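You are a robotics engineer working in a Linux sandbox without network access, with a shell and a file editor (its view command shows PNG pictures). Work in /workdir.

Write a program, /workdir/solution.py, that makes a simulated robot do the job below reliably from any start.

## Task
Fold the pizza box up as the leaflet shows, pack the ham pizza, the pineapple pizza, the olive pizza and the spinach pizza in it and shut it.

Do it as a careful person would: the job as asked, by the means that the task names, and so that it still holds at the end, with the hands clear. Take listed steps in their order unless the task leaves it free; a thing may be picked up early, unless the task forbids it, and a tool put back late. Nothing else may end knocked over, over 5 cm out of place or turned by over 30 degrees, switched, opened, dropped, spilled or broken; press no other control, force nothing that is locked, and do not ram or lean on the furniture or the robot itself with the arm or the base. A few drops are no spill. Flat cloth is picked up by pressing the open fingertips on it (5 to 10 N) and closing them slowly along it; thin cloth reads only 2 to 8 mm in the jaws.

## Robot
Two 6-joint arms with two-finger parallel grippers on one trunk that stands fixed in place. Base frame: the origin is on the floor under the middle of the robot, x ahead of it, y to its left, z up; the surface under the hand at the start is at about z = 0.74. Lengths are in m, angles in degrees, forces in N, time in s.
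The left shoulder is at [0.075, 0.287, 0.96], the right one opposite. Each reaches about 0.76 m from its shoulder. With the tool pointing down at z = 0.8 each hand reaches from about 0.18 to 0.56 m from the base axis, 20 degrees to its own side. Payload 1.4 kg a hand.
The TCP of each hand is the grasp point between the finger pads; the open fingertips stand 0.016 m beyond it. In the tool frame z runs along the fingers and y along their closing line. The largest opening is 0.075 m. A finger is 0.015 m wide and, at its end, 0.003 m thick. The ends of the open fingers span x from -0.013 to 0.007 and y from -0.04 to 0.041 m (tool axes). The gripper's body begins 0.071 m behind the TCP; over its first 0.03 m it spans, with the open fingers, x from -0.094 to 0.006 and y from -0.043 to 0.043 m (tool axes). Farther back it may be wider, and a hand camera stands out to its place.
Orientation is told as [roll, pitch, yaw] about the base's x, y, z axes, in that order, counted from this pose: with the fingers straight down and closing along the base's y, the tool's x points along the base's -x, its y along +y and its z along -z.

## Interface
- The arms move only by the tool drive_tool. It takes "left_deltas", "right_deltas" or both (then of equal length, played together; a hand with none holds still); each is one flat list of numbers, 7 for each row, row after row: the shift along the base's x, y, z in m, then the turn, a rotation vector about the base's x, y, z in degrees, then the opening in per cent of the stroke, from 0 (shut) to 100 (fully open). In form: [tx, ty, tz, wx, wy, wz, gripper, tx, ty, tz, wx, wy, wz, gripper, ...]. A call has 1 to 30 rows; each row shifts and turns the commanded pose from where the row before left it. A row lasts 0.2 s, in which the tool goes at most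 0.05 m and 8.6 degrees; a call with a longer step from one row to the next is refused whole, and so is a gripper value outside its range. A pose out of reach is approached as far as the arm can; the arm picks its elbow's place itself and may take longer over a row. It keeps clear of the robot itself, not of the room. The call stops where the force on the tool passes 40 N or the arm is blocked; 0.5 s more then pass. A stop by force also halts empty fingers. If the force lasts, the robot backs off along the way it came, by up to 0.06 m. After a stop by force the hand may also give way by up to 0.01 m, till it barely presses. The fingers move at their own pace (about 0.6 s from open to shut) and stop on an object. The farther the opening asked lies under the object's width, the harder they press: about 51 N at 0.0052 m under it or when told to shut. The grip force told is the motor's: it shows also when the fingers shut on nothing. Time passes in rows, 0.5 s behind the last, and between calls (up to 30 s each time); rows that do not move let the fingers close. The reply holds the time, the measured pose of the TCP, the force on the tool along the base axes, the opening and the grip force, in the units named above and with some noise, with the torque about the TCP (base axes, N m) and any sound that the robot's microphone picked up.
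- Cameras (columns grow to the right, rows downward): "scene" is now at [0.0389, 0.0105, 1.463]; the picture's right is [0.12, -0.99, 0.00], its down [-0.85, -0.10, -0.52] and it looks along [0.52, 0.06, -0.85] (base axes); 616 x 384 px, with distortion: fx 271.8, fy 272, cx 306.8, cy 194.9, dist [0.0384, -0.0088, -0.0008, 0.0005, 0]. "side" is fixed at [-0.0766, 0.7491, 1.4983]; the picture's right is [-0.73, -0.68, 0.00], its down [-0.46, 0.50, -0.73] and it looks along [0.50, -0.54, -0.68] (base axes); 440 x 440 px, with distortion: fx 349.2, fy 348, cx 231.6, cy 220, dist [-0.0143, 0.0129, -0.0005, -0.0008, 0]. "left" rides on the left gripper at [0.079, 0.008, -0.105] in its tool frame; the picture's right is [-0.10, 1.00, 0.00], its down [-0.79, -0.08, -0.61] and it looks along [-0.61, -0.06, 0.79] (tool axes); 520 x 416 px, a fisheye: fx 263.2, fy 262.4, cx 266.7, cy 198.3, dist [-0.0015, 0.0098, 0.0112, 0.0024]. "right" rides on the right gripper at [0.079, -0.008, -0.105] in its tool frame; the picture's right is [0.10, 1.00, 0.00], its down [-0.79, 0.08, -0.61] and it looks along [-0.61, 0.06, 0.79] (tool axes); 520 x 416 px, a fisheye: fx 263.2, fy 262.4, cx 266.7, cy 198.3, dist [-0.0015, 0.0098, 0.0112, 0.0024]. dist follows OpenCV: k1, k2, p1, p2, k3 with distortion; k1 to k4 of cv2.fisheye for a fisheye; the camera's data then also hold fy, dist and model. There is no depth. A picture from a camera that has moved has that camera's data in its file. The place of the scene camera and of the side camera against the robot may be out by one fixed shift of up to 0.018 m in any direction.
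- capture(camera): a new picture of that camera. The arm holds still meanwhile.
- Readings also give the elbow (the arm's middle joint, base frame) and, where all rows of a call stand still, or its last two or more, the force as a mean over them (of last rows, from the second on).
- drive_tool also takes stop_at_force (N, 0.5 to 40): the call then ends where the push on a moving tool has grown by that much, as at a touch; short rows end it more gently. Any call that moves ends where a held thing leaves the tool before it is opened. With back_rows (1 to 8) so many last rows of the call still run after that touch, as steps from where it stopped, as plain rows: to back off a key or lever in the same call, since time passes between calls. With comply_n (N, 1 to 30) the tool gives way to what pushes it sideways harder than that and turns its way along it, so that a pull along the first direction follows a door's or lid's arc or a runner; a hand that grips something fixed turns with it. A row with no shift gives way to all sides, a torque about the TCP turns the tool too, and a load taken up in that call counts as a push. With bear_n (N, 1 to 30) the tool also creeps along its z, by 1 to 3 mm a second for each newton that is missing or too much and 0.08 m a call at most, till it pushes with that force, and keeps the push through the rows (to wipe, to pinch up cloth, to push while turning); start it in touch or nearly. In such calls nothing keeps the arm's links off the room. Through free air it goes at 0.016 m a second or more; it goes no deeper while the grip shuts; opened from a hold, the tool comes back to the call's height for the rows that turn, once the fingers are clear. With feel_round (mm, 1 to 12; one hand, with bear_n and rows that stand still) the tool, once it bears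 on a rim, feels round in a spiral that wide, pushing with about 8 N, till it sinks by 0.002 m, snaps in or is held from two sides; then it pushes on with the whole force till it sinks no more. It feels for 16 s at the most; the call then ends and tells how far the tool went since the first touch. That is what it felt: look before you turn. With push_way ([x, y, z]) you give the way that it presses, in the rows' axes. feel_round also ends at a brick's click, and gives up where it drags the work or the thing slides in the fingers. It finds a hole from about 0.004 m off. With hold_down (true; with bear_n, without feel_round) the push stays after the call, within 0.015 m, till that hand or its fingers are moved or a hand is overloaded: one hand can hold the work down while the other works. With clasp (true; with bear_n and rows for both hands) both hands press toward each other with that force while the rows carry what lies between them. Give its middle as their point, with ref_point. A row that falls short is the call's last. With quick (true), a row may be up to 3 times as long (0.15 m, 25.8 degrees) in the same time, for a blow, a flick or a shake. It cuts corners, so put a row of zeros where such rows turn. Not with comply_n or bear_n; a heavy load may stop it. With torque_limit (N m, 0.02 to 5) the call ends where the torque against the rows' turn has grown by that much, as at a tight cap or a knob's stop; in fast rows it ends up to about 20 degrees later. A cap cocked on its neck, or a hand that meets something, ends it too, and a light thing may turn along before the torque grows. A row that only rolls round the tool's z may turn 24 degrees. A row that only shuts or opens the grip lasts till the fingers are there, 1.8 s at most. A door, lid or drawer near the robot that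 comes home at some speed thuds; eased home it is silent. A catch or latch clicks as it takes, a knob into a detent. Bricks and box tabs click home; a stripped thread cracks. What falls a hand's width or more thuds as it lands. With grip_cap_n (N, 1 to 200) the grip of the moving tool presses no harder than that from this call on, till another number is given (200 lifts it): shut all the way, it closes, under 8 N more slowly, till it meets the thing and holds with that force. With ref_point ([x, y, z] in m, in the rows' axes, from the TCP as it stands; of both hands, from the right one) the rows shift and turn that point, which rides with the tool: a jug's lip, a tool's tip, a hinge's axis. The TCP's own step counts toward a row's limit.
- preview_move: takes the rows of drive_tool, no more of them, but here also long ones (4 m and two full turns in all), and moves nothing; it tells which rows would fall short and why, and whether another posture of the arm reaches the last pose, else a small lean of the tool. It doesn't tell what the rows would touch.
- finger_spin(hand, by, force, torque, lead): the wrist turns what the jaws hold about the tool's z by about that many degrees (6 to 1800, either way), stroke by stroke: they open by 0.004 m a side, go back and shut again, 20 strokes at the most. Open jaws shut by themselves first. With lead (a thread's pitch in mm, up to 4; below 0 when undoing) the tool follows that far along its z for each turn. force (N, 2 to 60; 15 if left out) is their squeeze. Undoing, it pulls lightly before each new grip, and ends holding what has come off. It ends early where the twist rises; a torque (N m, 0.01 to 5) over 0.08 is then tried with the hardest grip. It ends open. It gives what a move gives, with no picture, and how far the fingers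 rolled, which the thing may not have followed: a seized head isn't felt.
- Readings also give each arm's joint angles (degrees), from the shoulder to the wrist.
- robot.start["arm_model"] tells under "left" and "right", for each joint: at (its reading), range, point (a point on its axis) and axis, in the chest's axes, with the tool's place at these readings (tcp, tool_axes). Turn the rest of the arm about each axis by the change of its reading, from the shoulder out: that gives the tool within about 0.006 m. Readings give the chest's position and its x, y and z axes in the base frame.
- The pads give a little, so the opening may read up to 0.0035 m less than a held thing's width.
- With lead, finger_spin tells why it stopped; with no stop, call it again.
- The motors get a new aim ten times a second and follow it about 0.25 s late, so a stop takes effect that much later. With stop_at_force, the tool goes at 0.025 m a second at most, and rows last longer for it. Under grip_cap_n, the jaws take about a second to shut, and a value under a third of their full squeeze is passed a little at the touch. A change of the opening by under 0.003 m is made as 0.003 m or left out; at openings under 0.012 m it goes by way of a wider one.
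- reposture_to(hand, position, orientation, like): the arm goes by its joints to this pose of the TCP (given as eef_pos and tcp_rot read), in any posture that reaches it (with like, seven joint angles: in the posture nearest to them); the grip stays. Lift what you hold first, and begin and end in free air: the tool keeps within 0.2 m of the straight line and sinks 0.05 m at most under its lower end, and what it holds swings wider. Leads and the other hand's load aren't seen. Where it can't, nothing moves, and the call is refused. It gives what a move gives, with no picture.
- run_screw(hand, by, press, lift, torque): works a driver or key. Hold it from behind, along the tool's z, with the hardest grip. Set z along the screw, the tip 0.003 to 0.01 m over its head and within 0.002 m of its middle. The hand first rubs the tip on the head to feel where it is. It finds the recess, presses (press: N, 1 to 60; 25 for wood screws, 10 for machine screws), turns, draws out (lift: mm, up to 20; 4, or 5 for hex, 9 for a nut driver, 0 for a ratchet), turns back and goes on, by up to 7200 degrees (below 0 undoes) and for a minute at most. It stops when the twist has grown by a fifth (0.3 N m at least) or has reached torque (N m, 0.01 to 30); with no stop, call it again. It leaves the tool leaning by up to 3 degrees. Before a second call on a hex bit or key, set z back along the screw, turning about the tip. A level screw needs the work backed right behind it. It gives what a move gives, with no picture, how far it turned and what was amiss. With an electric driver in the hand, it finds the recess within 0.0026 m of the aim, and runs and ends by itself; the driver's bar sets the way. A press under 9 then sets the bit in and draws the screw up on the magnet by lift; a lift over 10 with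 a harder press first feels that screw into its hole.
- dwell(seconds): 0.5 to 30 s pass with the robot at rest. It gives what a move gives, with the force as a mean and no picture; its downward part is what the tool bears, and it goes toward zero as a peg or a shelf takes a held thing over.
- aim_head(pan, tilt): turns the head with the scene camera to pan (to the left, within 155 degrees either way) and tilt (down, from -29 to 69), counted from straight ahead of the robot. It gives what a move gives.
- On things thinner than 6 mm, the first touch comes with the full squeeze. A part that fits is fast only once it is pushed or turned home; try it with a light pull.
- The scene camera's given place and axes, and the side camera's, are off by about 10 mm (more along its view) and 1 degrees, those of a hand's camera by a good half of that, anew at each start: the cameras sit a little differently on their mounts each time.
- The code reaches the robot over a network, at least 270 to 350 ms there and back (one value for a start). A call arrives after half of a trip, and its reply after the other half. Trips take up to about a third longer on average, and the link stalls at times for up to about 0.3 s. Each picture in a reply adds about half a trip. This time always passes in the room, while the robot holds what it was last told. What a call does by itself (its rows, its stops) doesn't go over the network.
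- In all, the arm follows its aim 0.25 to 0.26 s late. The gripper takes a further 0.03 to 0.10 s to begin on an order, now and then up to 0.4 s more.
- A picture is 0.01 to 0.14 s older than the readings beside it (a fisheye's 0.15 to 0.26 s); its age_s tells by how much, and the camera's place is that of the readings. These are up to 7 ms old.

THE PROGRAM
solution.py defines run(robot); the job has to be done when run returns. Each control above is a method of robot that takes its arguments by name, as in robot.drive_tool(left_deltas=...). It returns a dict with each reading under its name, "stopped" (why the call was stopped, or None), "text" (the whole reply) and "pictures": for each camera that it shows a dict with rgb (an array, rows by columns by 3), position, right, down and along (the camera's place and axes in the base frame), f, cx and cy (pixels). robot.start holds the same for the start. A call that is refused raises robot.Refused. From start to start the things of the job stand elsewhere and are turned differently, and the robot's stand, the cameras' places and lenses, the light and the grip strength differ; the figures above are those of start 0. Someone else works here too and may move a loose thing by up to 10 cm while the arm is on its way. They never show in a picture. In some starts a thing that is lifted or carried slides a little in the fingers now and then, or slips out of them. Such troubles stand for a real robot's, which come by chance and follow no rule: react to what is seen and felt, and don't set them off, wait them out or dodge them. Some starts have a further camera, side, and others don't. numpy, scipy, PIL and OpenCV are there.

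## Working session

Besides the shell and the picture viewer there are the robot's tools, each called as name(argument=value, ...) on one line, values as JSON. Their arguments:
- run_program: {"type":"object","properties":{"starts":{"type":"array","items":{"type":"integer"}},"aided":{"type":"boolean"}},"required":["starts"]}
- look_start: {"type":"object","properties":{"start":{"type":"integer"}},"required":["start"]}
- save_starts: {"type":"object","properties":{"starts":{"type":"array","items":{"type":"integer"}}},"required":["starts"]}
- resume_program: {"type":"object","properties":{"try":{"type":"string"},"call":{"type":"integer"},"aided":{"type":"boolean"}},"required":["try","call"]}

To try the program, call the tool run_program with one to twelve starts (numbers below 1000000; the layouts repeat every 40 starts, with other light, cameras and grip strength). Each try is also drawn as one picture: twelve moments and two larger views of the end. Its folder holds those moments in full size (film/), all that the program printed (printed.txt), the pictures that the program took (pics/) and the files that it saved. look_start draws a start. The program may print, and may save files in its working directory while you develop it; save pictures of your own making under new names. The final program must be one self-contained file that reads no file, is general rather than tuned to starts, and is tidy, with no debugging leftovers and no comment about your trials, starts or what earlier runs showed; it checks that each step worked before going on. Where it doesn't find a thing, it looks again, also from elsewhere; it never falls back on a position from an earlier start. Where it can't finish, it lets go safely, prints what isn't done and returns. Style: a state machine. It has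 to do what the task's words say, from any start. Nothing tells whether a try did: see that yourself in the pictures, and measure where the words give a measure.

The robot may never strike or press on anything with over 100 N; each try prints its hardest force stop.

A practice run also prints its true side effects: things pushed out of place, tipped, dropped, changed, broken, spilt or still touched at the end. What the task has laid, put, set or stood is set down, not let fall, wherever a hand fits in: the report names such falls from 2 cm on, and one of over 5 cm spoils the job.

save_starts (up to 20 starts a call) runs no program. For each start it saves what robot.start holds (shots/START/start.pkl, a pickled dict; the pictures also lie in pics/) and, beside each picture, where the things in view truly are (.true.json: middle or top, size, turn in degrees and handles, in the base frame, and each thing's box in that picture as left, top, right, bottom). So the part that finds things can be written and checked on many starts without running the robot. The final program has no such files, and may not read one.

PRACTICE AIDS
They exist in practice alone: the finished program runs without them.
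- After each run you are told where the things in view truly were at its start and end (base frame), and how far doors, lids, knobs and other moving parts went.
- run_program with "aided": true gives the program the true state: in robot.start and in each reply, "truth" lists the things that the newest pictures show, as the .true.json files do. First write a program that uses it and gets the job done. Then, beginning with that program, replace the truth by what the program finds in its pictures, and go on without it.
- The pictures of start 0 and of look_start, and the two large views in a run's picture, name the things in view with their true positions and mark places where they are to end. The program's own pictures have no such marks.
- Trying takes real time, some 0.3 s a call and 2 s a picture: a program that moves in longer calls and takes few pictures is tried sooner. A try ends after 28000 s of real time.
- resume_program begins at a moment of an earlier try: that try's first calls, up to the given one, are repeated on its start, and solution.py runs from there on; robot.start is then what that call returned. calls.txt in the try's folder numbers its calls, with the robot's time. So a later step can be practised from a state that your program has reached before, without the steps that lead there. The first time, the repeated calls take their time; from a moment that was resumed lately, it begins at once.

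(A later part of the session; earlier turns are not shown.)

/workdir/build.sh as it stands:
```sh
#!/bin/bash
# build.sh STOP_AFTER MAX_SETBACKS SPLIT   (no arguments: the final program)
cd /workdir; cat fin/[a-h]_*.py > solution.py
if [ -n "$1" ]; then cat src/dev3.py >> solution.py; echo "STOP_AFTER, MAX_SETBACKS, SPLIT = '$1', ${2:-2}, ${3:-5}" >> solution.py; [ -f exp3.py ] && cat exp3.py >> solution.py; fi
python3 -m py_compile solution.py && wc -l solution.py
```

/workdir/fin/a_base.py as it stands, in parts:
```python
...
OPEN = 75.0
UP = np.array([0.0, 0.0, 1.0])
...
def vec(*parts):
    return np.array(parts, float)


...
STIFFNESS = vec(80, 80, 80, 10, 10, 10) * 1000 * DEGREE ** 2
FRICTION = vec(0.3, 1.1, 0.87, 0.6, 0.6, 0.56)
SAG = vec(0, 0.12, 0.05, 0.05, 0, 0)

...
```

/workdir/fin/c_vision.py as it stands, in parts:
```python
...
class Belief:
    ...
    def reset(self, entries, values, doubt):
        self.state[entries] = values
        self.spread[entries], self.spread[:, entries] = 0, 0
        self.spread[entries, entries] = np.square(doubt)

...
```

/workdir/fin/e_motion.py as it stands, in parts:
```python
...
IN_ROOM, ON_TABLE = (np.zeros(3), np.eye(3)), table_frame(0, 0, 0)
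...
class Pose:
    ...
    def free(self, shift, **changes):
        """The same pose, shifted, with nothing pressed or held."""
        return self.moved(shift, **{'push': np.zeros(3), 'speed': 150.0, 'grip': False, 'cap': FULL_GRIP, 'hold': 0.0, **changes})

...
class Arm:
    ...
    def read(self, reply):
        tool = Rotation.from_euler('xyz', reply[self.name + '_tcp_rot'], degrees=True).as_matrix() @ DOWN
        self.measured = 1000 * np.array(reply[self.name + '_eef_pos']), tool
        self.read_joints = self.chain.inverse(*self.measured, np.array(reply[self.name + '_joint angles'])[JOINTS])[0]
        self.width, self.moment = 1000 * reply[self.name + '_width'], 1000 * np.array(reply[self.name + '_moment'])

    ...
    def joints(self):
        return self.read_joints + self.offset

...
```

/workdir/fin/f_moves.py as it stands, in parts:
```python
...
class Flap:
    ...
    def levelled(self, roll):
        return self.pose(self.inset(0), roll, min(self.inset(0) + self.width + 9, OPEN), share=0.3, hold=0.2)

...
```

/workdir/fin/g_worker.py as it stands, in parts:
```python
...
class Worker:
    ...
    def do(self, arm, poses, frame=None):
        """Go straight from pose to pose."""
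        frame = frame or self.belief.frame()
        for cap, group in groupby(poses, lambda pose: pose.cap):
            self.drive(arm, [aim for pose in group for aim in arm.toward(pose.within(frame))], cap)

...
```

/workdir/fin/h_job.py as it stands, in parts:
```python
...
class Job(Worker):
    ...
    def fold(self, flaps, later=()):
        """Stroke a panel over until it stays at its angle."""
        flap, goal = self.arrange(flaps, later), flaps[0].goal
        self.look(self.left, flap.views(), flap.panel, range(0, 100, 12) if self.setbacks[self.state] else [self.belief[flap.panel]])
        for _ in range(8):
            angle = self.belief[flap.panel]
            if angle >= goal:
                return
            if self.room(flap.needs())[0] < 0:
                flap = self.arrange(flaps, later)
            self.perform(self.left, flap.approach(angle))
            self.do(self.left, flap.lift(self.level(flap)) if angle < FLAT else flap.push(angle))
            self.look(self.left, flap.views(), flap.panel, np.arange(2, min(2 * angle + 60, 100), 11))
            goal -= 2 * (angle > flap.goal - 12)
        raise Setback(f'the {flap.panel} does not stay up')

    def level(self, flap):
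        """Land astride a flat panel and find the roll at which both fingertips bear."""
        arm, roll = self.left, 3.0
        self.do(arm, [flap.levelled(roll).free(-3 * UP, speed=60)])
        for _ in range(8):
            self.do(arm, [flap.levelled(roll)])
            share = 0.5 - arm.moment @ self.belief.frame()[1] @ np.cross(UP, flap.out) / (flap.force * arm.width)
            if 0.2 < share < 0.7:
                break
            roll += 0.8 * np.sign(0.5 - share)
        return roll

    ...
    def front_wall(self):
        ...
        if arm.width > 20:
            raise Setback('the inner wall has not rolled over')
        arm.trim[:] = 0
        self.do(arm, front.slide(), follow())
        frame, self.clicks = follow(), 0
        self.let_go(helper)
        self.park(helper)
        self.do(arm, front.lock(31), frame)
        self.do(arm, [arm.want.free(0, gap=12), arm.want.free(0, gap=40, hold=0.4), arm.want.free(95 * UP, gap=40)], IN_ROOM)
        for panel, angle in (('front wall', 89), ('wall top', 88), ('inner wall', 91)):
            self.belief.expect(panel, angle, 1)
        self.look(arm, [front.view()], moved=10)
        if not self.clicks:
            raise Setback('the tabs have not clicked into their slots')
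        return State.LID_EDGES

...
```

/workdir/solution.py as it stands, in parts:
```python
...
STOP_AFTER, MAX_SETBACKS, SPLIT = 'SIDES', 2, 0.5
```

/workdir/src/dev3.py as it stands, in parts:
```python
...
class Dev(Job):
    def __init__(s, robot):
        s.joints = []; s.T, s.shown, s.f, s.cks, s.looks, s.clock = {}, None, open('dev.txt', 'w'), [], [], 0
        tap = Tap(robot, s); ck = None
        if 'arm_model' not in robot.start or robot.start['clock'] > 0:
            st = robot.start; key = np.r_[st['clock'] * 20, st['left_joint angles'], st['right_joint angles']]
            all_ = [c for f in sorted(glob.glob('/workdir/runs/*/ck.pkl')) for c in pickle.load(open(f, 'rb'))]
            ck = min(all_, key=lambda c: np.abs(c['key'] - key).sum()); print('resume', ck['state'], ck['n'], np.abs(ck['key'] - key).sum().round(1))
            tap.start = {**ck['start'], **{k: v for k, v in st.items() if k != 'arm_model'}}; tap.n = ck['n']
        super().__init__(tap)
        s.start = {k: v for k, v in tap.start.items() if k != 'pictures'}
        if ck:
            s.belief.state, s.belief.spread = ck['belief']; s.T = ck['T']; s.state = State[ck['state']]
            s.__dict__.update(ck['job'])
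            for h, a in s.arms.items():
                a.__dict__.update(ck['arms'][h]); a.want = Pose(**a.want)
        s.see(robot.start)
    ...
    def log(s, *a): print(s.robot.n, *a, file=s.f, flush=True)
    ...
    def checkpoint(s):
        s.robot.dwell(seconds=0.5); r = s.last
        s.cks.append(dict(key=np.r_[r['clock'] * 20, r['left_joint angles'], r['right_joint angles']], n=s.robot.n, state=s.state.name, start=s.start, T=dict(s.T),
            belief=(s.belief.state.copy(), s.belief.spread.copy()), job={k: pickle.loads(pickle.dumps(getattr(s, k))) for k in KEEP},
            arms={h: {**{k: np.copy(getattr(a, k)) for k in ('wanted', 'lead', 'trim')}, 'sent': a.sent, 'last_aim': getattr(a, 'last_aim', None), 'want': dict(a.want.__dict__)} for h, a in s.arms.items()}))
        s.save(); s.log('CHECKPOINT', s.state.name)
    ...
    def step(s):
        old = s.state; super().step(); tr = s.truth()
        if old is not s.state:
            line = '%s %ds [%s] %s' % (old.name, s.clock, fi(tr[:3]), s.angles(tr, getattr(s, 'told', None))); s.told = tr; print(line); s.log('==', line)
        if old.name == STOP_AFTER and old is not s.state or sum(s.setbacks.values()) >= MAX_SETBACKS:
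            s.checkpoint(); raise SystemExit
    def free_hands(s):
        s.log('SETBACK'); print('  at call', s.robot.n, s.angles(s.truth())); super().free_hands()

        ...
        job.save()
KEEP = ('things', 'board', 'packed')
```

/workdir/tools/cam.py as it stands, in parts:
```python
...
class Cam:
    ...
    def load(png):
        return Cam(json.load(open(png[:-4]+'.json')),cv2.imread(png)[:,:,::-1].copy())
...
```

```bash
cd /workdir; for s in 4 18 26 8; do echo "-- $s"; grep -h "SEE.*side\|LEVEL\|ARRANGE\|offset\|CARRY\|!!" runs/068_start$s/dev.txt | sed 's/ left / /; s/ side//; s/SEE [0-9]*//; s/ [0-9.]*s$//' | cut -c1-90; grep -A1 LEVEL runs/068_start$s/dev.txt | grep " do " | cut -c1-80; done
```

```text
-- 4
23 offset [0.2 0.1 0.3 1.8 2.9 1.6] [-6.1  1.7  2.4 -0.3 -0.7  0.3]
24 ARRANGE Flap 1 room 40
30  left sh 0.92 1.00 a=-1 err [-5.9  4.1 -0.2] 
36 LEVEL 2.2 0.57
45  left sh 0.92 1.00 a=12 err [-5.5  3.6 -0.1] 
58  left sh 0.89 0.95 a=32 err [-5.3  2.3 -0.1] 
74  left sh 0.87 1.00 a=79 err [-5.2  2.5  0.9] 
90  left sh 0.85 0.95 a=85 err [-6.4  1.4  0.9] lfe+8 lbe+9
91 ARRANGE Flap right 0 room 28
97  right sh 0.92 0.96 a=2 err [-7.   1.8  0.9] lfe+7 lbe+9
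109 LEVEL 3.0 0.01
118  right sh 0.90 0.91 a=15 err [-5.9  0.8  0.6] lfe+7 lbe+9
131  right sh 0.94 1.00 a=27 err [-5.3  0.9  0.8] lfe+7 lbe+9
147  right sh 0.95 1.00 a=73 err [-6.3 -0.2  0.3] lfe+6 lbe+9
163  right sh 0.85 0.95 a=84 err [-4.6  2.1  0.1] lfe+6 rfe+6 lbe+10 rbe+7
37 do L[-19 98 1] e[-2 1 -1] F[1 -5 -18] w63/11 | 371 71 -9 
110 do L[-15 -95 -1] e[1 -1 -3] F[-3 7 -19] w63/16 | 372 65 -9 
-- 18
23 offset [-0.1 -0.4  0.5 -2.3 -0.2  0.1] [-1.6 -0.6  0.4 -0.1 -0.7  0.6]
24 ARRANGE Flap 3 room 16
30  left sh 0.97 1.00 a=-1 err [7.9 0.2 0.6] 
36 LEVEL 2.2 0.58
45  left sh 0.96 1.00 a=13 err [ 7.4 -0.5  0.2] 
58  left sh 0.96 0.96 a=32 err [ 7.3 -1.4  0.3] 
74  left sh 0.94 0.96 a=78 err [ 7.9 -2.5  0.4] 
90  left sh 0.93 1.00 a=85 err [ 8.2 -1.8  0.4] lfe+9 lbe+10
91 ARRANGE Flap right 0 room 13
97  right sh 0.94 0.96 a=2 err [ 5.8 -1.7  0.2] lfe+9 lbe+9
109 LEVEL 3.0 0.11
118  right sh 0.93 0.96 a=14 err [ 6.6 -1.6  0.1] lfe+9 lbe+9
131  right sh 0.96 1.00 a=31 err [ 6.3 -2.5 -0.2] lfe+9 lbe+9
147  right sh 0.93 1.00 a=78 err [ 7.4 -0.6 -0.1] lfe+9 lbe+9
148 ARRANGE Flap right 1 room 14
164  right sh 0.87 0.95 a=84 err [ 8.4 -2.2  0. ] lfe+9 rfe+9 lbe+9 rbe+9
37 do L[-27 96 1] e[-4 1 -1] F[2 -5 -22] w62/14 | 393 77 -2 
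110 do L[-1 -97 1] e[3 0 -1] F[2 4 -20] w63/16 |  
-- 26
23 offset [-0.2 -0.2  0.3  1.8  1.4  0.3] [ 10.    1.4 -12.3   0.    0.1  -0.5]
24 ARRANGE Flap 0 room 51
30  left sh 0.95 0.96 a=-1 err [-7.4  5.1  0.1] 
36 LEVEL 2.2 0.25
45  left sh 0.95 1.00 a=11 err [-8.   5.5  0.2] ls-3
58  left sh 0.94 1.00 a=32 err [-8.1  5.7  0.2] 
74  left sh 0.93 1.00 a=78 err [-8.   4.6  0.3] 
90  left sh 0.91 0.97 a=85 err [-8.9  3.8  0.4] lfe+8 lbe+10
91 ARRANGE Flap right 0 room 51
97  right sh 0.91 1.00 a=1 err [-7.9  3.5  0.5] lfe+8 lbe+10
103 LEVEL 2.2 0.20
112  right sh 0.93 0.96 a=15 err [-7.2  5.   0.3] lfe+8 lbe+9 lw+3
125  right sh 0.89 0.95 a=34 err [-8.8  5.4 -0.3] lfe+8 lbe+10
141  right sh 0.89 0.95 a=79 err [-8.4  4.5 -0.3] lfe+8 lbe+10
157  right sh 0.85 0.94 a=84 err [-7.8  6.4 -0.4] lfe+9 rfe+8 lbe+10 rbe+9
37 do L[-19 96 0] e[0 -1 -2] F[-2 -4 -18] w64/12 | 380 202 -16 
104 do L[-17 -94 1] e[0 0 -1] F[-4 4 -20] w67/17 | 379 196 -16 
-- 8
23 offset [-0.7 -0.2  0.1 -0.6  1.  -1.9] [ -3.5 -10.   11.5   0.2  -0.   -0.3]
24 ARRANGE Flap 3 room -2
30  left sh 0.93 1.00 a=-1 err [5.5 5.3 0.8] 
31 ARRANGE Flap 3 room -2
37 LEVEL 2.2 0.39
46  left sh 0.95 1.00 a=2 err [5.4 4.8 0.6] 
47 ARRANGE Flap 3 room -2
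53 LEVEL 2.2 0.66
62  left sh 0.95 1.00 a=15 err [5.1 5.9 0.3] 
63 ARRANGE Flap 3 room -3
76  left sh 0.93 1.00 a=36 err [5.5 6.1 0.4] 
77 ARRANGE Flap 3 room -2
93  left sh 0.93 1.00 a=82 err [5.4 4.2 0.8] 
94 CARRY [400.  80.   0.] [35. 94. 28.]
105 ARRANGE Flap 1 room 27
121  left sh 0.89 0.92 a=89 err [5.3 6.6 0.8] ls+3 lfe+9 lbe+8
122 ARRANGE Flap right 0 room 20
128  right sh 0.93 0.95 a=2 err [3.7 5.5 0.7] lfe+9 lbe+8
140 LEVEL 3.0 0.04
149  right sh 0.93 0.95 a=14 err [5.5 5.5 0.3] lfe+9 lbe+8
162  right sh 0.94 1.00 a=29 err [5.8 6.4 0.1] rs-3 lfe+9 lbe+8
178  right sh 0.87 1.00 a=79 err [5.5 7.1 0.7] lfe+9 lbe+8
194  right sh 0.86 0.95 a=85 err [5.2 5.7 0.3] lfe+9 rfe+6 lbe+7 rbe+6
38 do L[-28 100 2] e[-2 0 0] F[1 -5 -25] w64/10 |  
54 do L[-28 102 2] e[-3 3 0] F[2 -6 -24] w62/13 | 388 53 8 
141 do L[-1 -89 1] e[4 0 -1] F[-2 3 -22] w63/10 | 395 67 -1 
```

```bash
cd /workdir && cat > tools/fr.py <<'EOF'
import pickle,sys,glob,numpy as np
np.set_printoptions(precision=2,suppress=True,linewidth=200)
for d in sorted(glob.glob('runs/'+sys.argv[1]+'*')):
  for h in ('left','right'):
    J=[j for j in pickle.load(open(d+'/joints.pkl','rb')) if j['h']==h and not j['push'].any() and j['z']>20 and j['rows']>1]
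    if len(J)<8: continue
    lag=np.array([j['sent']-j['read'] for j in J]); lead=np.array([j['lead'] for j in J]); out=[]
    for k in range(6):
        m=np.abs(lead[:,k])>0.99; A=np.c_[lead[m,k],np.ones(m.sum())]; c=np.linalg.lstsq(A,lag[m,k],rcond=None)[0]; out.append((*c,np.std(lag[m,k]-A@c)))
    out=np.array(out).T; print(d[5:],h,len(J),'fric',out[0],'bias',out[1],'sd',out[2])
EOF
python3 tools/fr.py 068
```

```text
068_start18 left 51 fric [0.25 1.25 0.95 1.19 0.62 0.65] bias [ 0.11  0.02 -0.41  0.42 -0.01  0.22] sd [0.15 0.32 0.37 0.54 0.27 0.17]
068_start26 left 51 fric [0.18 1.08 0.88 1.18 0.57 0.67] bias [ 0.02 -0.08 -0.31  0.71 -0.05 -0.01] sd [0.24 0.3  0.29 0.47 0.27 0.2 ]
068_start4 left 51 fric [0.14 1.04 1.02 1.36 0.75 0.62] bias [ 0.    0.01 -0.69  0.84  0.01 -0.07] sd [0.17 0.28 0.41 0.5  0.22 0.17]
068_start8 left 63 fric [0.34 1.2  0.87 1.19 0.64 0.54] bias [-0.05 -0.11 -0.2   0.46 -0.03 -0.05] sd [0.29 0.33 0.49 0.69 0.27 0.25]
```

```bash
cd /workdir && cat > tools/fr2.py <<'EOF'
import pickle,sys,glob,numpy as np
np.set_printoptions(precision=2,suppress=True,linewidth=200)
for d in sorted(glob.glob('runs/'+sys.argv[1]+'*')):
  for h in ('left','right'):
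    J=[j for j in pickle.load(open(d+'/joints.pkl','rb')) if j['h']==h]
    if len(J)<20: continue
    print(d[5:],h)
    for name,sel in (('move',lambda j:j['rows']>1),('settled',lambda j:j['rows']==1)):
        out=[]
        for k in range(6):
            rows=[]
            for i in range(2,len(J)):
                j=J[i]; p=J[i-1] if j['rows']>1 else J[i-2]
                if sel(j) and not j['push'].any() and not p['push'].any() and j['z']>20 and abs(j['lead'][k])>0.99 and (j['wanted'][k]-p['wanted'][k])*j['lead'][k]>1.5: rows.append((j['lead'][k],(j['sent']-j['read'])[k]))
            r=np.array(rows).reshape(-1,2); a,b=r[r[:,0]>0,1],r[r[:,0]<0,1]
            out.append('%5.2f(%.2f) %5.2f(%.2f)'%(a.mean() if len(a) else np.nan,a.std() if len(a) else 0,b.mean() if len(b) else np.nan,b.std() if len(b) else 0))
        print('  %7s'%name,' | '.join(out))
EOF
python3 tools/fr2.py 068 2>/dev/null
```

```text
068_start18 left
     move  0.30(0.08) -0.10(0.19) |  1.22(0.30) -1.34(0.29) |  0.56(0.38) -1.33(0.13) |  0.86(0.05) -0.77(0.31) |  0.80(0.10) -0.66(0.19) |  0.92(0.15) -0.47(0.12)
  settled  0.29(0.07) -0.07(0.18) |  1.15(0.10) -1.23(0.22) |  0.69(0.29) -1.20(0.11) |  0.71(0.17) -0.73(0.23) |  0.76(0.08) -0.57(0.18) |  0.82(0.12) -0.36(0.13)
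068_start26 left
     move  0.03(0.15) -0.01(0.23) |  0.95(0.26) -1.24(0.21) |  0.59(0.31)   nan(0.00) |   nan(0.00) -0.52(0.35) |  0.67(0.10) -0.75(0.16) |  0.65(0.18) -0.71(0.22)
  settled  0.03(0.15) -0.00(0.23) |  1.59(0.00) -1.22(0.21) |  0.65(0.23) -1.52(0.00) |   nan(0.00) -0.26(0.14) |  0.67(0.11) -0.74(0.16) |  0.49(0.17) -0.57(0.23)
068_start4 left
     move  0.05(0.16) -0.07(0.16) |  1.03(0.24) -1.20(0.23) |  0.36(0.29) -1.06(0.00) |  0.57(0.00) -0.54(0.32) |  0.78(0.19) -0.75(0.18) |  0.62(0.16) -0.76(0.15)
  settled  0.03(0.15) -0.05(0.15) |   nan(0.00) -1.18(0.24) |  0.38(0.33) -1.14(0.00) |  0.55(0.00) -0.44(0.28) |  0.76(0.17) -0.68(0.14) |  0.54(0.12) -0.67(0.15)
068_start8 left
     move  0.16(0.16) -0.32(0.32) |  0.98(0.28) -1.41(0.32) |  0.65(0.43) -1.11(0.39) |  0.94(0.62) -0.73(0.51) |  0.79(0.16) -0.72(0.15) |  0.50(0.23) -0.52(0.17)
  settled  0.15(0.17) -0.27(0.28) |  1.11(0.26) -1.35(0.31) |  0.69(0.51) -1.15(0.39) |  0.73(0.35) -0.60(0.51) |  0.78(0.09) -0.70(0.14) |  0.42(0.20) -0.48(0.18)
```

```bash
cd /workdir && python3 - <<'EOF'
def sub(f,a,b):
    s=open(f).read(); assert s.count(a)>=1,(f,a); open(f,'w').write(s.replace(a,b,1))
sub('fin/a_base.py','FRICTION = vec(0.3, 1.1, 0.87, 0.6, 0.6, 0.56)','FRICTION = vec(0.15, 1.15, 0.87, 0.65, 0.7, 0.6)')
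sub('fin/a_base.py','SAG = vec(0, 0.12, 0.05, 0.05, 0, 0)','SAG = vec(0, -0.05, -0.25, 0.05, 0, 0)')
sub('fin/h_job.py','''        arm, roll = self.left, 3.0''','''        arm, roll = self.left, 2.4''')
sub('fin/h_job.py','''        for _ in range(8):
            self.do(arm, [flap.levelled(roll)])''','''        for step in (0.7, 0.7, 0.7, 0.5, 0.4, 0.3):
            self.do(arm, [flap.levelled(roll)])''')
sub('fin/h_job.py','''            if 0.2 < share < 0.7:
                break
            roll += 0.8 *''','''            if 0.3 < share < 0.9:
                break
            roll += step *''')
EOF
cat > tools/sub.py <<'EOF'
import glob
def sub(f,a,b):
    f=glob.glob('/workdir/fin/%s_*.py'%f)[0] if len(f)==1 else '/workdir/'+f
    s=open(f).read(); assert s.count(a)==1,(f,s.count(a),a); open(f,'w').write(s.replace(a,b))
def between(f,a,b,new):
    f=glob.glob('/workdir/fin/%s_*.py'%f)[0] if len(f)==1 else '/workdir/'+f
    s=open(f).read(); assert s.count(a)==1,(f,s.count(a),a); i=s.index(a); j=s.index(b,i+1) if b else len(s); open(f,'w').write(s[:i]+new+s[j:])
EOF
./build.sh EARS 1 1.5; tail -qn1 runs/068_start*/dev.txt
```

```text
1648 solution.py
165 CHECKPOINT SECOND_HAND
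158 CHECKPOINT SECOND_HAND
164 CHECKPOINT SECOND_HAND
195 CHECKPOINT SECOND_HAND
```

resume_program(try="068_start4", call=164, aided=true)

```text
start 4: the program ran to its end; ended at 788 s after 191 calls; force stops 0; side effects: none; picture: runs/069_start4/film.png
truly, at the start (base frame, m): pizza box middle [0.371, 0.069, 0.741], turned -98.0 degrees; ham pizza middle [0.463, -0.282, 0.759], turned -96.0 degrees; pizza box inside top [0.373, 0.069, 0.743], turned -98.0 degrees; pineapple pizza middle [0.472, -0.192, 0.759], turned -26.0 degrees; olive pizza middle [0.374, -0.273, 0.759], turned 44.0 degrees; spinach pizza middle [0.382, -0.184, 0.759], turned 114.0 degrees; pizza box front wall middle [0.259, 0.086, 0.741], turned to -0.0 degrees (shut 90.0, open 0.0); small beech board middle [0.423, -0.233, 0.745], turned -96.0 degrees; pizza box wall top middle [0.232, 0.09, 0.741], turned to -0.0 degrees (shut 90.0, open 0.0); pizza box inner wall middle [0.205, 0.094, 0.741], turned to -0.0 degrees (shut 90.0, open 0.0); pizza box left side middle [0.389, 0.186, 0.741], turned to 0.0 degrees (shut 90.0, open 0.0); pizza box left front ear middle [0.275, 0.203, 0.741], turned to -0.0 degrees (shut 90.0, open 0.0); pizza box right side middle [0.354, -0.047, 0.741], turned to 0.0 degrees (shut 90.0, open 0.0); pizza box right front ear middle [0.24, -0.03, 0.741], turned to -0.0 degrees (shut 90.0, open 0.0); pizza box back wall middle [0.483, 0.053, 0.741], turned to -0.0 degrees (shut 90.0, open 0.0); pizza box left back ear middle [0.5, 0.169, 0.741], turned to 0.0 degrees (shut 90.0, open 0.0)
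truly, at the end (base frame, m): pizza box middle [0.469, 0.134, 0.741], turned -100.0 degrees; ham pizza middle [0.463, -0.282, 0.759], turned -96.0 degrees; pizza box inside top [0.471, 0.134, 0.743], turned -100.0 degrees; pineapple pizza middle [0.472, -0.192, 0.759], turned -26.0 degrees; olive pizza middle [0.374, -0.273, 0.759], turned 44.0 degrees; spinach pizza middle [0.382, -0.184, 0.759], turned 114.0 degrees; pizza box right side middle [0.453, 0.04, 0.766], turned to 86.6 degrees (shut 90.0, open 0.0); pizza box left front ear middle [0.395, 0.214, 0.768], turned to 89.0 degrees (shut 90.0, open 0.0); pizza box right front ear middle [0.371, 0.083, 0.767], turned to 84.3 degrees (shut 90.0, open 0.0); pizza box right back ear middle [0.541, 0.052, 0.767], turned to 93.4 degrees (shut 90.0, open 0.0); pizza box left side middle [0.485, 0.228, 0.766], turned to 85.6 degrees (shut 90.0, open 0.0); pizza box front wall middle [0.357, 0.153, 0.742], turned to 0.5 degrees (shut 90.0, open 0.0); pizza box wall top middle [0.33, 0.157, 0.742], turned to -0.1 degrees (shut 90.0, open 0.0); pizza box inner wall middle [0.304, 0.162, 0.742], turned to -0.1 degrees (shut 90.0, open 0.0); pizza box back wall middle [0.581, 0.115, 0.742], turned to 0.0 degrees (shut 90.0, open 0.0); pizza box left back ear middle [0.563, 0.188, 0.767], turned to 95.7 degrees (shut 90.0, open 0.0)
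truly, parts that move: pizza box front wall turns from 90 (shut) to 0 (open) degrees: -0 at the start, -0 to 0.8 on the way, 0.5 at the end; pizza box wall top turns from 90 (shut) to 0 (open) degrees: -0 at the start, -0.1 to -0 on the way, -0.1 at the end; pizza box inner wall turns from 90 (shut) to 0 (open) degrees: -0 at the start, -0.1 to -0 on the way, -0.1 at the end; pizza box left side turns from 90 (shut) to 0 (open) degrees: 0 at the start, 0 to 146 on the way, 85.6 at the end; pizza box left front ear turns from 90 (shut) to 0 (open) degrees: -0 at the start, -23 to 148.8 on the way, 89 at the end; pizza box right side turns from 90 (shut) to 0 (open) degrees: 0 at the start, 0 to 144.8 on the way, 86.6 at the end; pizza box right front ear turns from 90 (shut) to 0 (open) degrees: -0 at the start, -20 to 142.1 on the way, 84.3 at the end; pizza box back wall turns from 90 (shut) to 0 (open) degrees: -0 at the start, -0.7 to 1.9 on the way, 0 at the end
resume SECOND_HAND 164 0.0
SECOND_HAND 375s [324 99 -10] ls=87 rs=86 lfe=-8 rfe=-6 lbe=-8 rbe=-7
EARS 786s [469 134 -10] lfe=89 rfe=84 lbe=96 rbe=93
```

```bash
cd /workdir; cat > tools/brief.sh <<'EOF'
#!/bin/bash
# brief.sh RUN : log without travel lines
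grep -v " go \|LEVEL" /workdir/runs/$1/dev.txt | sed 's/SEE [0-9]*/SEE/; s/ [0-9.]*s$//; s/  */ /g' | cut -c1-${2:-110}
EOF
chmod +x tools/brief.sh; tools/brief.sh 069_start4 | grep -v " do "
```

```text
165 CHECKPOINT SECOND_HAND
165 CARRY [320. 100. -10.] [35. 94. 28.]
168 SEE left sh 0.88 err [-3.9 1.2 0.3] lfe+6 rfe+6 lbe+10 rbe+7
176 SEE left sh 0.91 err [-3.6 1.6 0.3] lfe+6 rfe+6 lbe+10 rbe+7
176 ARRANGE Ear right back ear 0 room 32
189 SEE right sh 0.83 err [-4.2 0.9 -0. ] lfe+6 rfe+6 lbe+10 rbe+7
189 SEE right sh 0.86 err [-4.4 0.6 -0.1] lfe+6 rfe+6 lbe+11 rbe+7
189 SEE right sh 0.90 err [-3.8 1.3 0.1] lfe+6 rfe+6 lbe+11 rbe+7
189 SEE right sh 0.87 err [-5.2 -0.1 -0.2] lfe+6 rfe+6 lbe+10 rbe+7
189 offset right [ 0.2 0.4 0.3 1.3 1. -1.7] [ 6.5 -0.6 -2.7 -0.4 0. 0. ]
189 == SECOND_HAND 375s [324 99 -10] ls=87 rs=86 lfe=-8 rfe=-6 lbe=-8 rbe=-7
190 CHECKPOINT EARS
190 ARRANGE Ear right back ear 0 room 42
196 SEE right right back ear sh 0.92 0.87 a=-6 err [-4.6 -0.5 -0.3] lfe+6 rfe+6 lbe+10
209 SEE right right back ear sh 0.88 0.98 a=48 err [-6.1 -0.4 -0.1] lfe+6 rfe+6 lbe+10
220 SEE right right back ear sh 0.80 0.96 a=92 err [-6.3 -1. -0.1] lfe+6 rfe+6 lbe+10
222 CHECKPOINT EARS
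222 ARRANGE Ear left back ear 0 room 28
229 SEE left left back ear sh 0.91 0.83 a=-8 err [-6.6 1. -0.5] lfe+6 rfe+6
242 SEE left left back ear sh 0.88 1.00 a=48 err [-7.3 1.5 -0.4] lfe+6 rfe+6
253 SEE left left back ear sh 0.86 0.97 a=96 err [-8.4 0.3 -0.4] lfe+6 rfe+6
255 CHECKPOINT EARS
255 CARRY [460. 140. -10.] [35. 94. 28.]
259 SEE left sh 0.94 err [-7.2 0.1 -0.5] lfe+6 rfe+6
267 SEE left sh 0.95 err [-6.6 2.5 -0.2] lfe+6 rfe+6
267 ARRANGE Ear right front ear 0 room 19
274 SEE right right front ear sh 0.88 0.88 a=-7 err [-6.4 3.2 0.2] lfe+6
287 SEE right right front ear sh 0.92 0.88 a=63 err [-5.6 2.7 -0. ] lfe+5 rfe+4
298 SEE right right front ear sh 0.90 1.00 a=63 err [-6.4 3.1 -0.7] lfe+5
309 SEE right right front ear sh 0.89 1.00 a=84 err [-6.7 2.6 0.2] lfe+5
311 CHECKPOINT EARS
311 ARRANGE Ear left front ear 0 room 55
318 SEE left left front ear sh 0.92 0.93 a=-9 err [-6.2 3.8 0.4] 
331 SEE left left front ear sh 0.89 0.89 a=58 err [-6.8 3.1 0.3] 
342 SEE left left front ear sh 0.87 0.60 a=76 err [-6.7 3. 0.2] lfe-11
353 SEE left left front ear sh 0.90 0.89 a=89 err [-6.9 3.1 0.2] lbe-3
354 == EARS 786s [469 134 -10] lfe=89 rfe=84 lbe=96 rbe=93
355 CHECKPOINT INNER_WALL
```

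```bash
cd /workdir && sed -n '/^275 /,/^342 /p' runs/069_start4/dev.txt | grep " do \|SEE" | cut -c1-100; stat -c '%y %n' runs/069_start4/* runs/068_start4/dev.txt solution.py | cut -c12-19,36-; ls runs/069_start4/pics | wc -l
```

```text
276 do L[-9 42 9] e[-2 1 -3] F[-1 0 -2] w0/45 |  
277 do L[-8 40 -2] e[-1 3 -5] F[6 0 -14] w0/45 |  
279 do R[-120 -122 8] e[0 -3 -2] F[-1 0 -4] w0/41 |  
280 do R[-85 -50 24] e[11 4 8] F[5 7 -2] w0/41 |  rs=83 rfe=110
281 do R[-124 -72 75] e[5 6 5] F[-1 1 2] w0/42 |  rfe=59
287 SEE 287 right right front ear sh 0.92 0.88 a=63 err [-5.6  2.7 -0. ] lfe+5 rfe+4 1.9s
289 do R[-142 -78 30] e[0 0 0] F[-1 0 -3] w26/0 |  
291 do R[-96 -66 34] e[-21 -2 0] F[10 8 -2] w30/1 | 469 134 -10 rs=92 rfe=104
292 do R[-119 -49 83] e[5 5 2] F[0 1 2] w48/0 |  rs=87 rfe=61
298 SEE 298 right right front ear sh 0.90 1.00 a=63 err [-6.4  3.1 -0.7] lfe+5 1.4s
300 do R[-144 -77 30] e[1 -1 0] F[0 1 -2] w26/0 |  
302 do R[-73 -68 36] e[-2 -2 2] F[7 7 -2] w27/1 |  rs=92 rfe=142
303 do R[-116 -50 84] e[6 7 3] F[-1 2 3] w48/0 |  rs=87 rfe=84
309 SEE 309 right right front ear sh 0.89 1.00 a=84 err [-6.7  2.6  0.2] lfe+5 1.7s
310 do L[-4 77 86] e[5 1 -3] F[1 1 4] w0/45 |  
318 SEE 318 left left front ear sh 0.92 0.93 a=-9 err [-6.2  3.8  0.4]  0.9s
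320 do R[-6 -37 12] e[0 -1 0] F[8 9 -2] w0/45 |  
321 do R[-5 -34 -3] e[2 -2 -6] F[-1 1 -14] w0/45 |  
323 do L[-125 122 5] e[-4 0 -5] F[-1 0 -2] w0/46 |  
324 do L[-84 61 24] e[12 3 8] F[8 0 -5] w0/45 |  ls=85 lfe=110
325 do L[-121 84 77] e[9 2 7] F[0 2 4] w0/46 |  lfe=59
331 SEE 331 left left front ear sh 0.89 0.89 a=58 err [-6.8  3.1  0.3]  2.6s
333 do L[-152 86 27] e[-2 1 -3] F[0 0 -2] w22/0 |  
335 do L[-69 72 37] e[10 3 3] F[6 1 -1] w27/0 |  ls=91 lfe=146
336 do L[-120 61 84] e[8 -2 2] F[0 1 2] w44/0 |  ls=86 lfe=87
342 SEE 342 left left front ear sh 0.87 0.60 a=76 err [-6.7  3.   0.2] lfe-11 2.3s
00:00:00 runs/069_start4/calls.txt
18:19:28 runs/069_start4/ck.pkl
18:19:28 runs/069_start4/dev.txt
18:20:10 runs/069_start4/film
00:00:00 runs/069_start4/film.png
18:19:28 runs/069_start4/joints.pkl
18:19:28 runs/069_start4/looks.pkl
18:19:16 runs/069_start4/pics
18:19:27 runs/069_start4/printed.txt
17:56:40 runs/069_start4/solution.py
17:52:55 runs/068_start4/dev.txt
17:55:59 solution.py
72
```

```bash
cd /workdir && python3 - <<'EOF'
import sys; sys.path.insert(0,'tools')
from sub import *
sub('h',"self.do(arm, [arm.want.free(0, gap=12), arm.want.free(0, gap=40, hold=0.4), arm.want.free(95 * UP, gap=40)], IN_ROOM)",
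 "self.do(arm, [arm.want.free(0, gap=12), arm.want.free(0, gap=OPEN, hold=0.4), arm.want.free(95 * UP, gap=OPEN)], IN_ROOM)")
between('src/dev3.py',"        if old.name == STOP_AFTER","    def free_hands",'''        if s.setbacks[s.state] >= MAX_SETBACKS and SKIP and s.state.name != STOP_AFTER:
            s.log('SKIP', s.state.name); print('SKIP', s.state.name); s.belief.reset(np.arange(17), tr, [6, 6, 2] + [2] * 14); s.state = list(State)[list(State).index(s.state) + 1]
        if old.name == STOP_AFTER and old is not s.state or s.setbacks[s.state] >= MAX_SETBACKS:
            s.checkpoint(); raise SystemExit
''')
sub('src/dev3.py',"KEEP = (","SKIP = True\nKEEP = (")
EOF
./build.sh SHUT 2 1.5
```

```text
1651 solution.py
```

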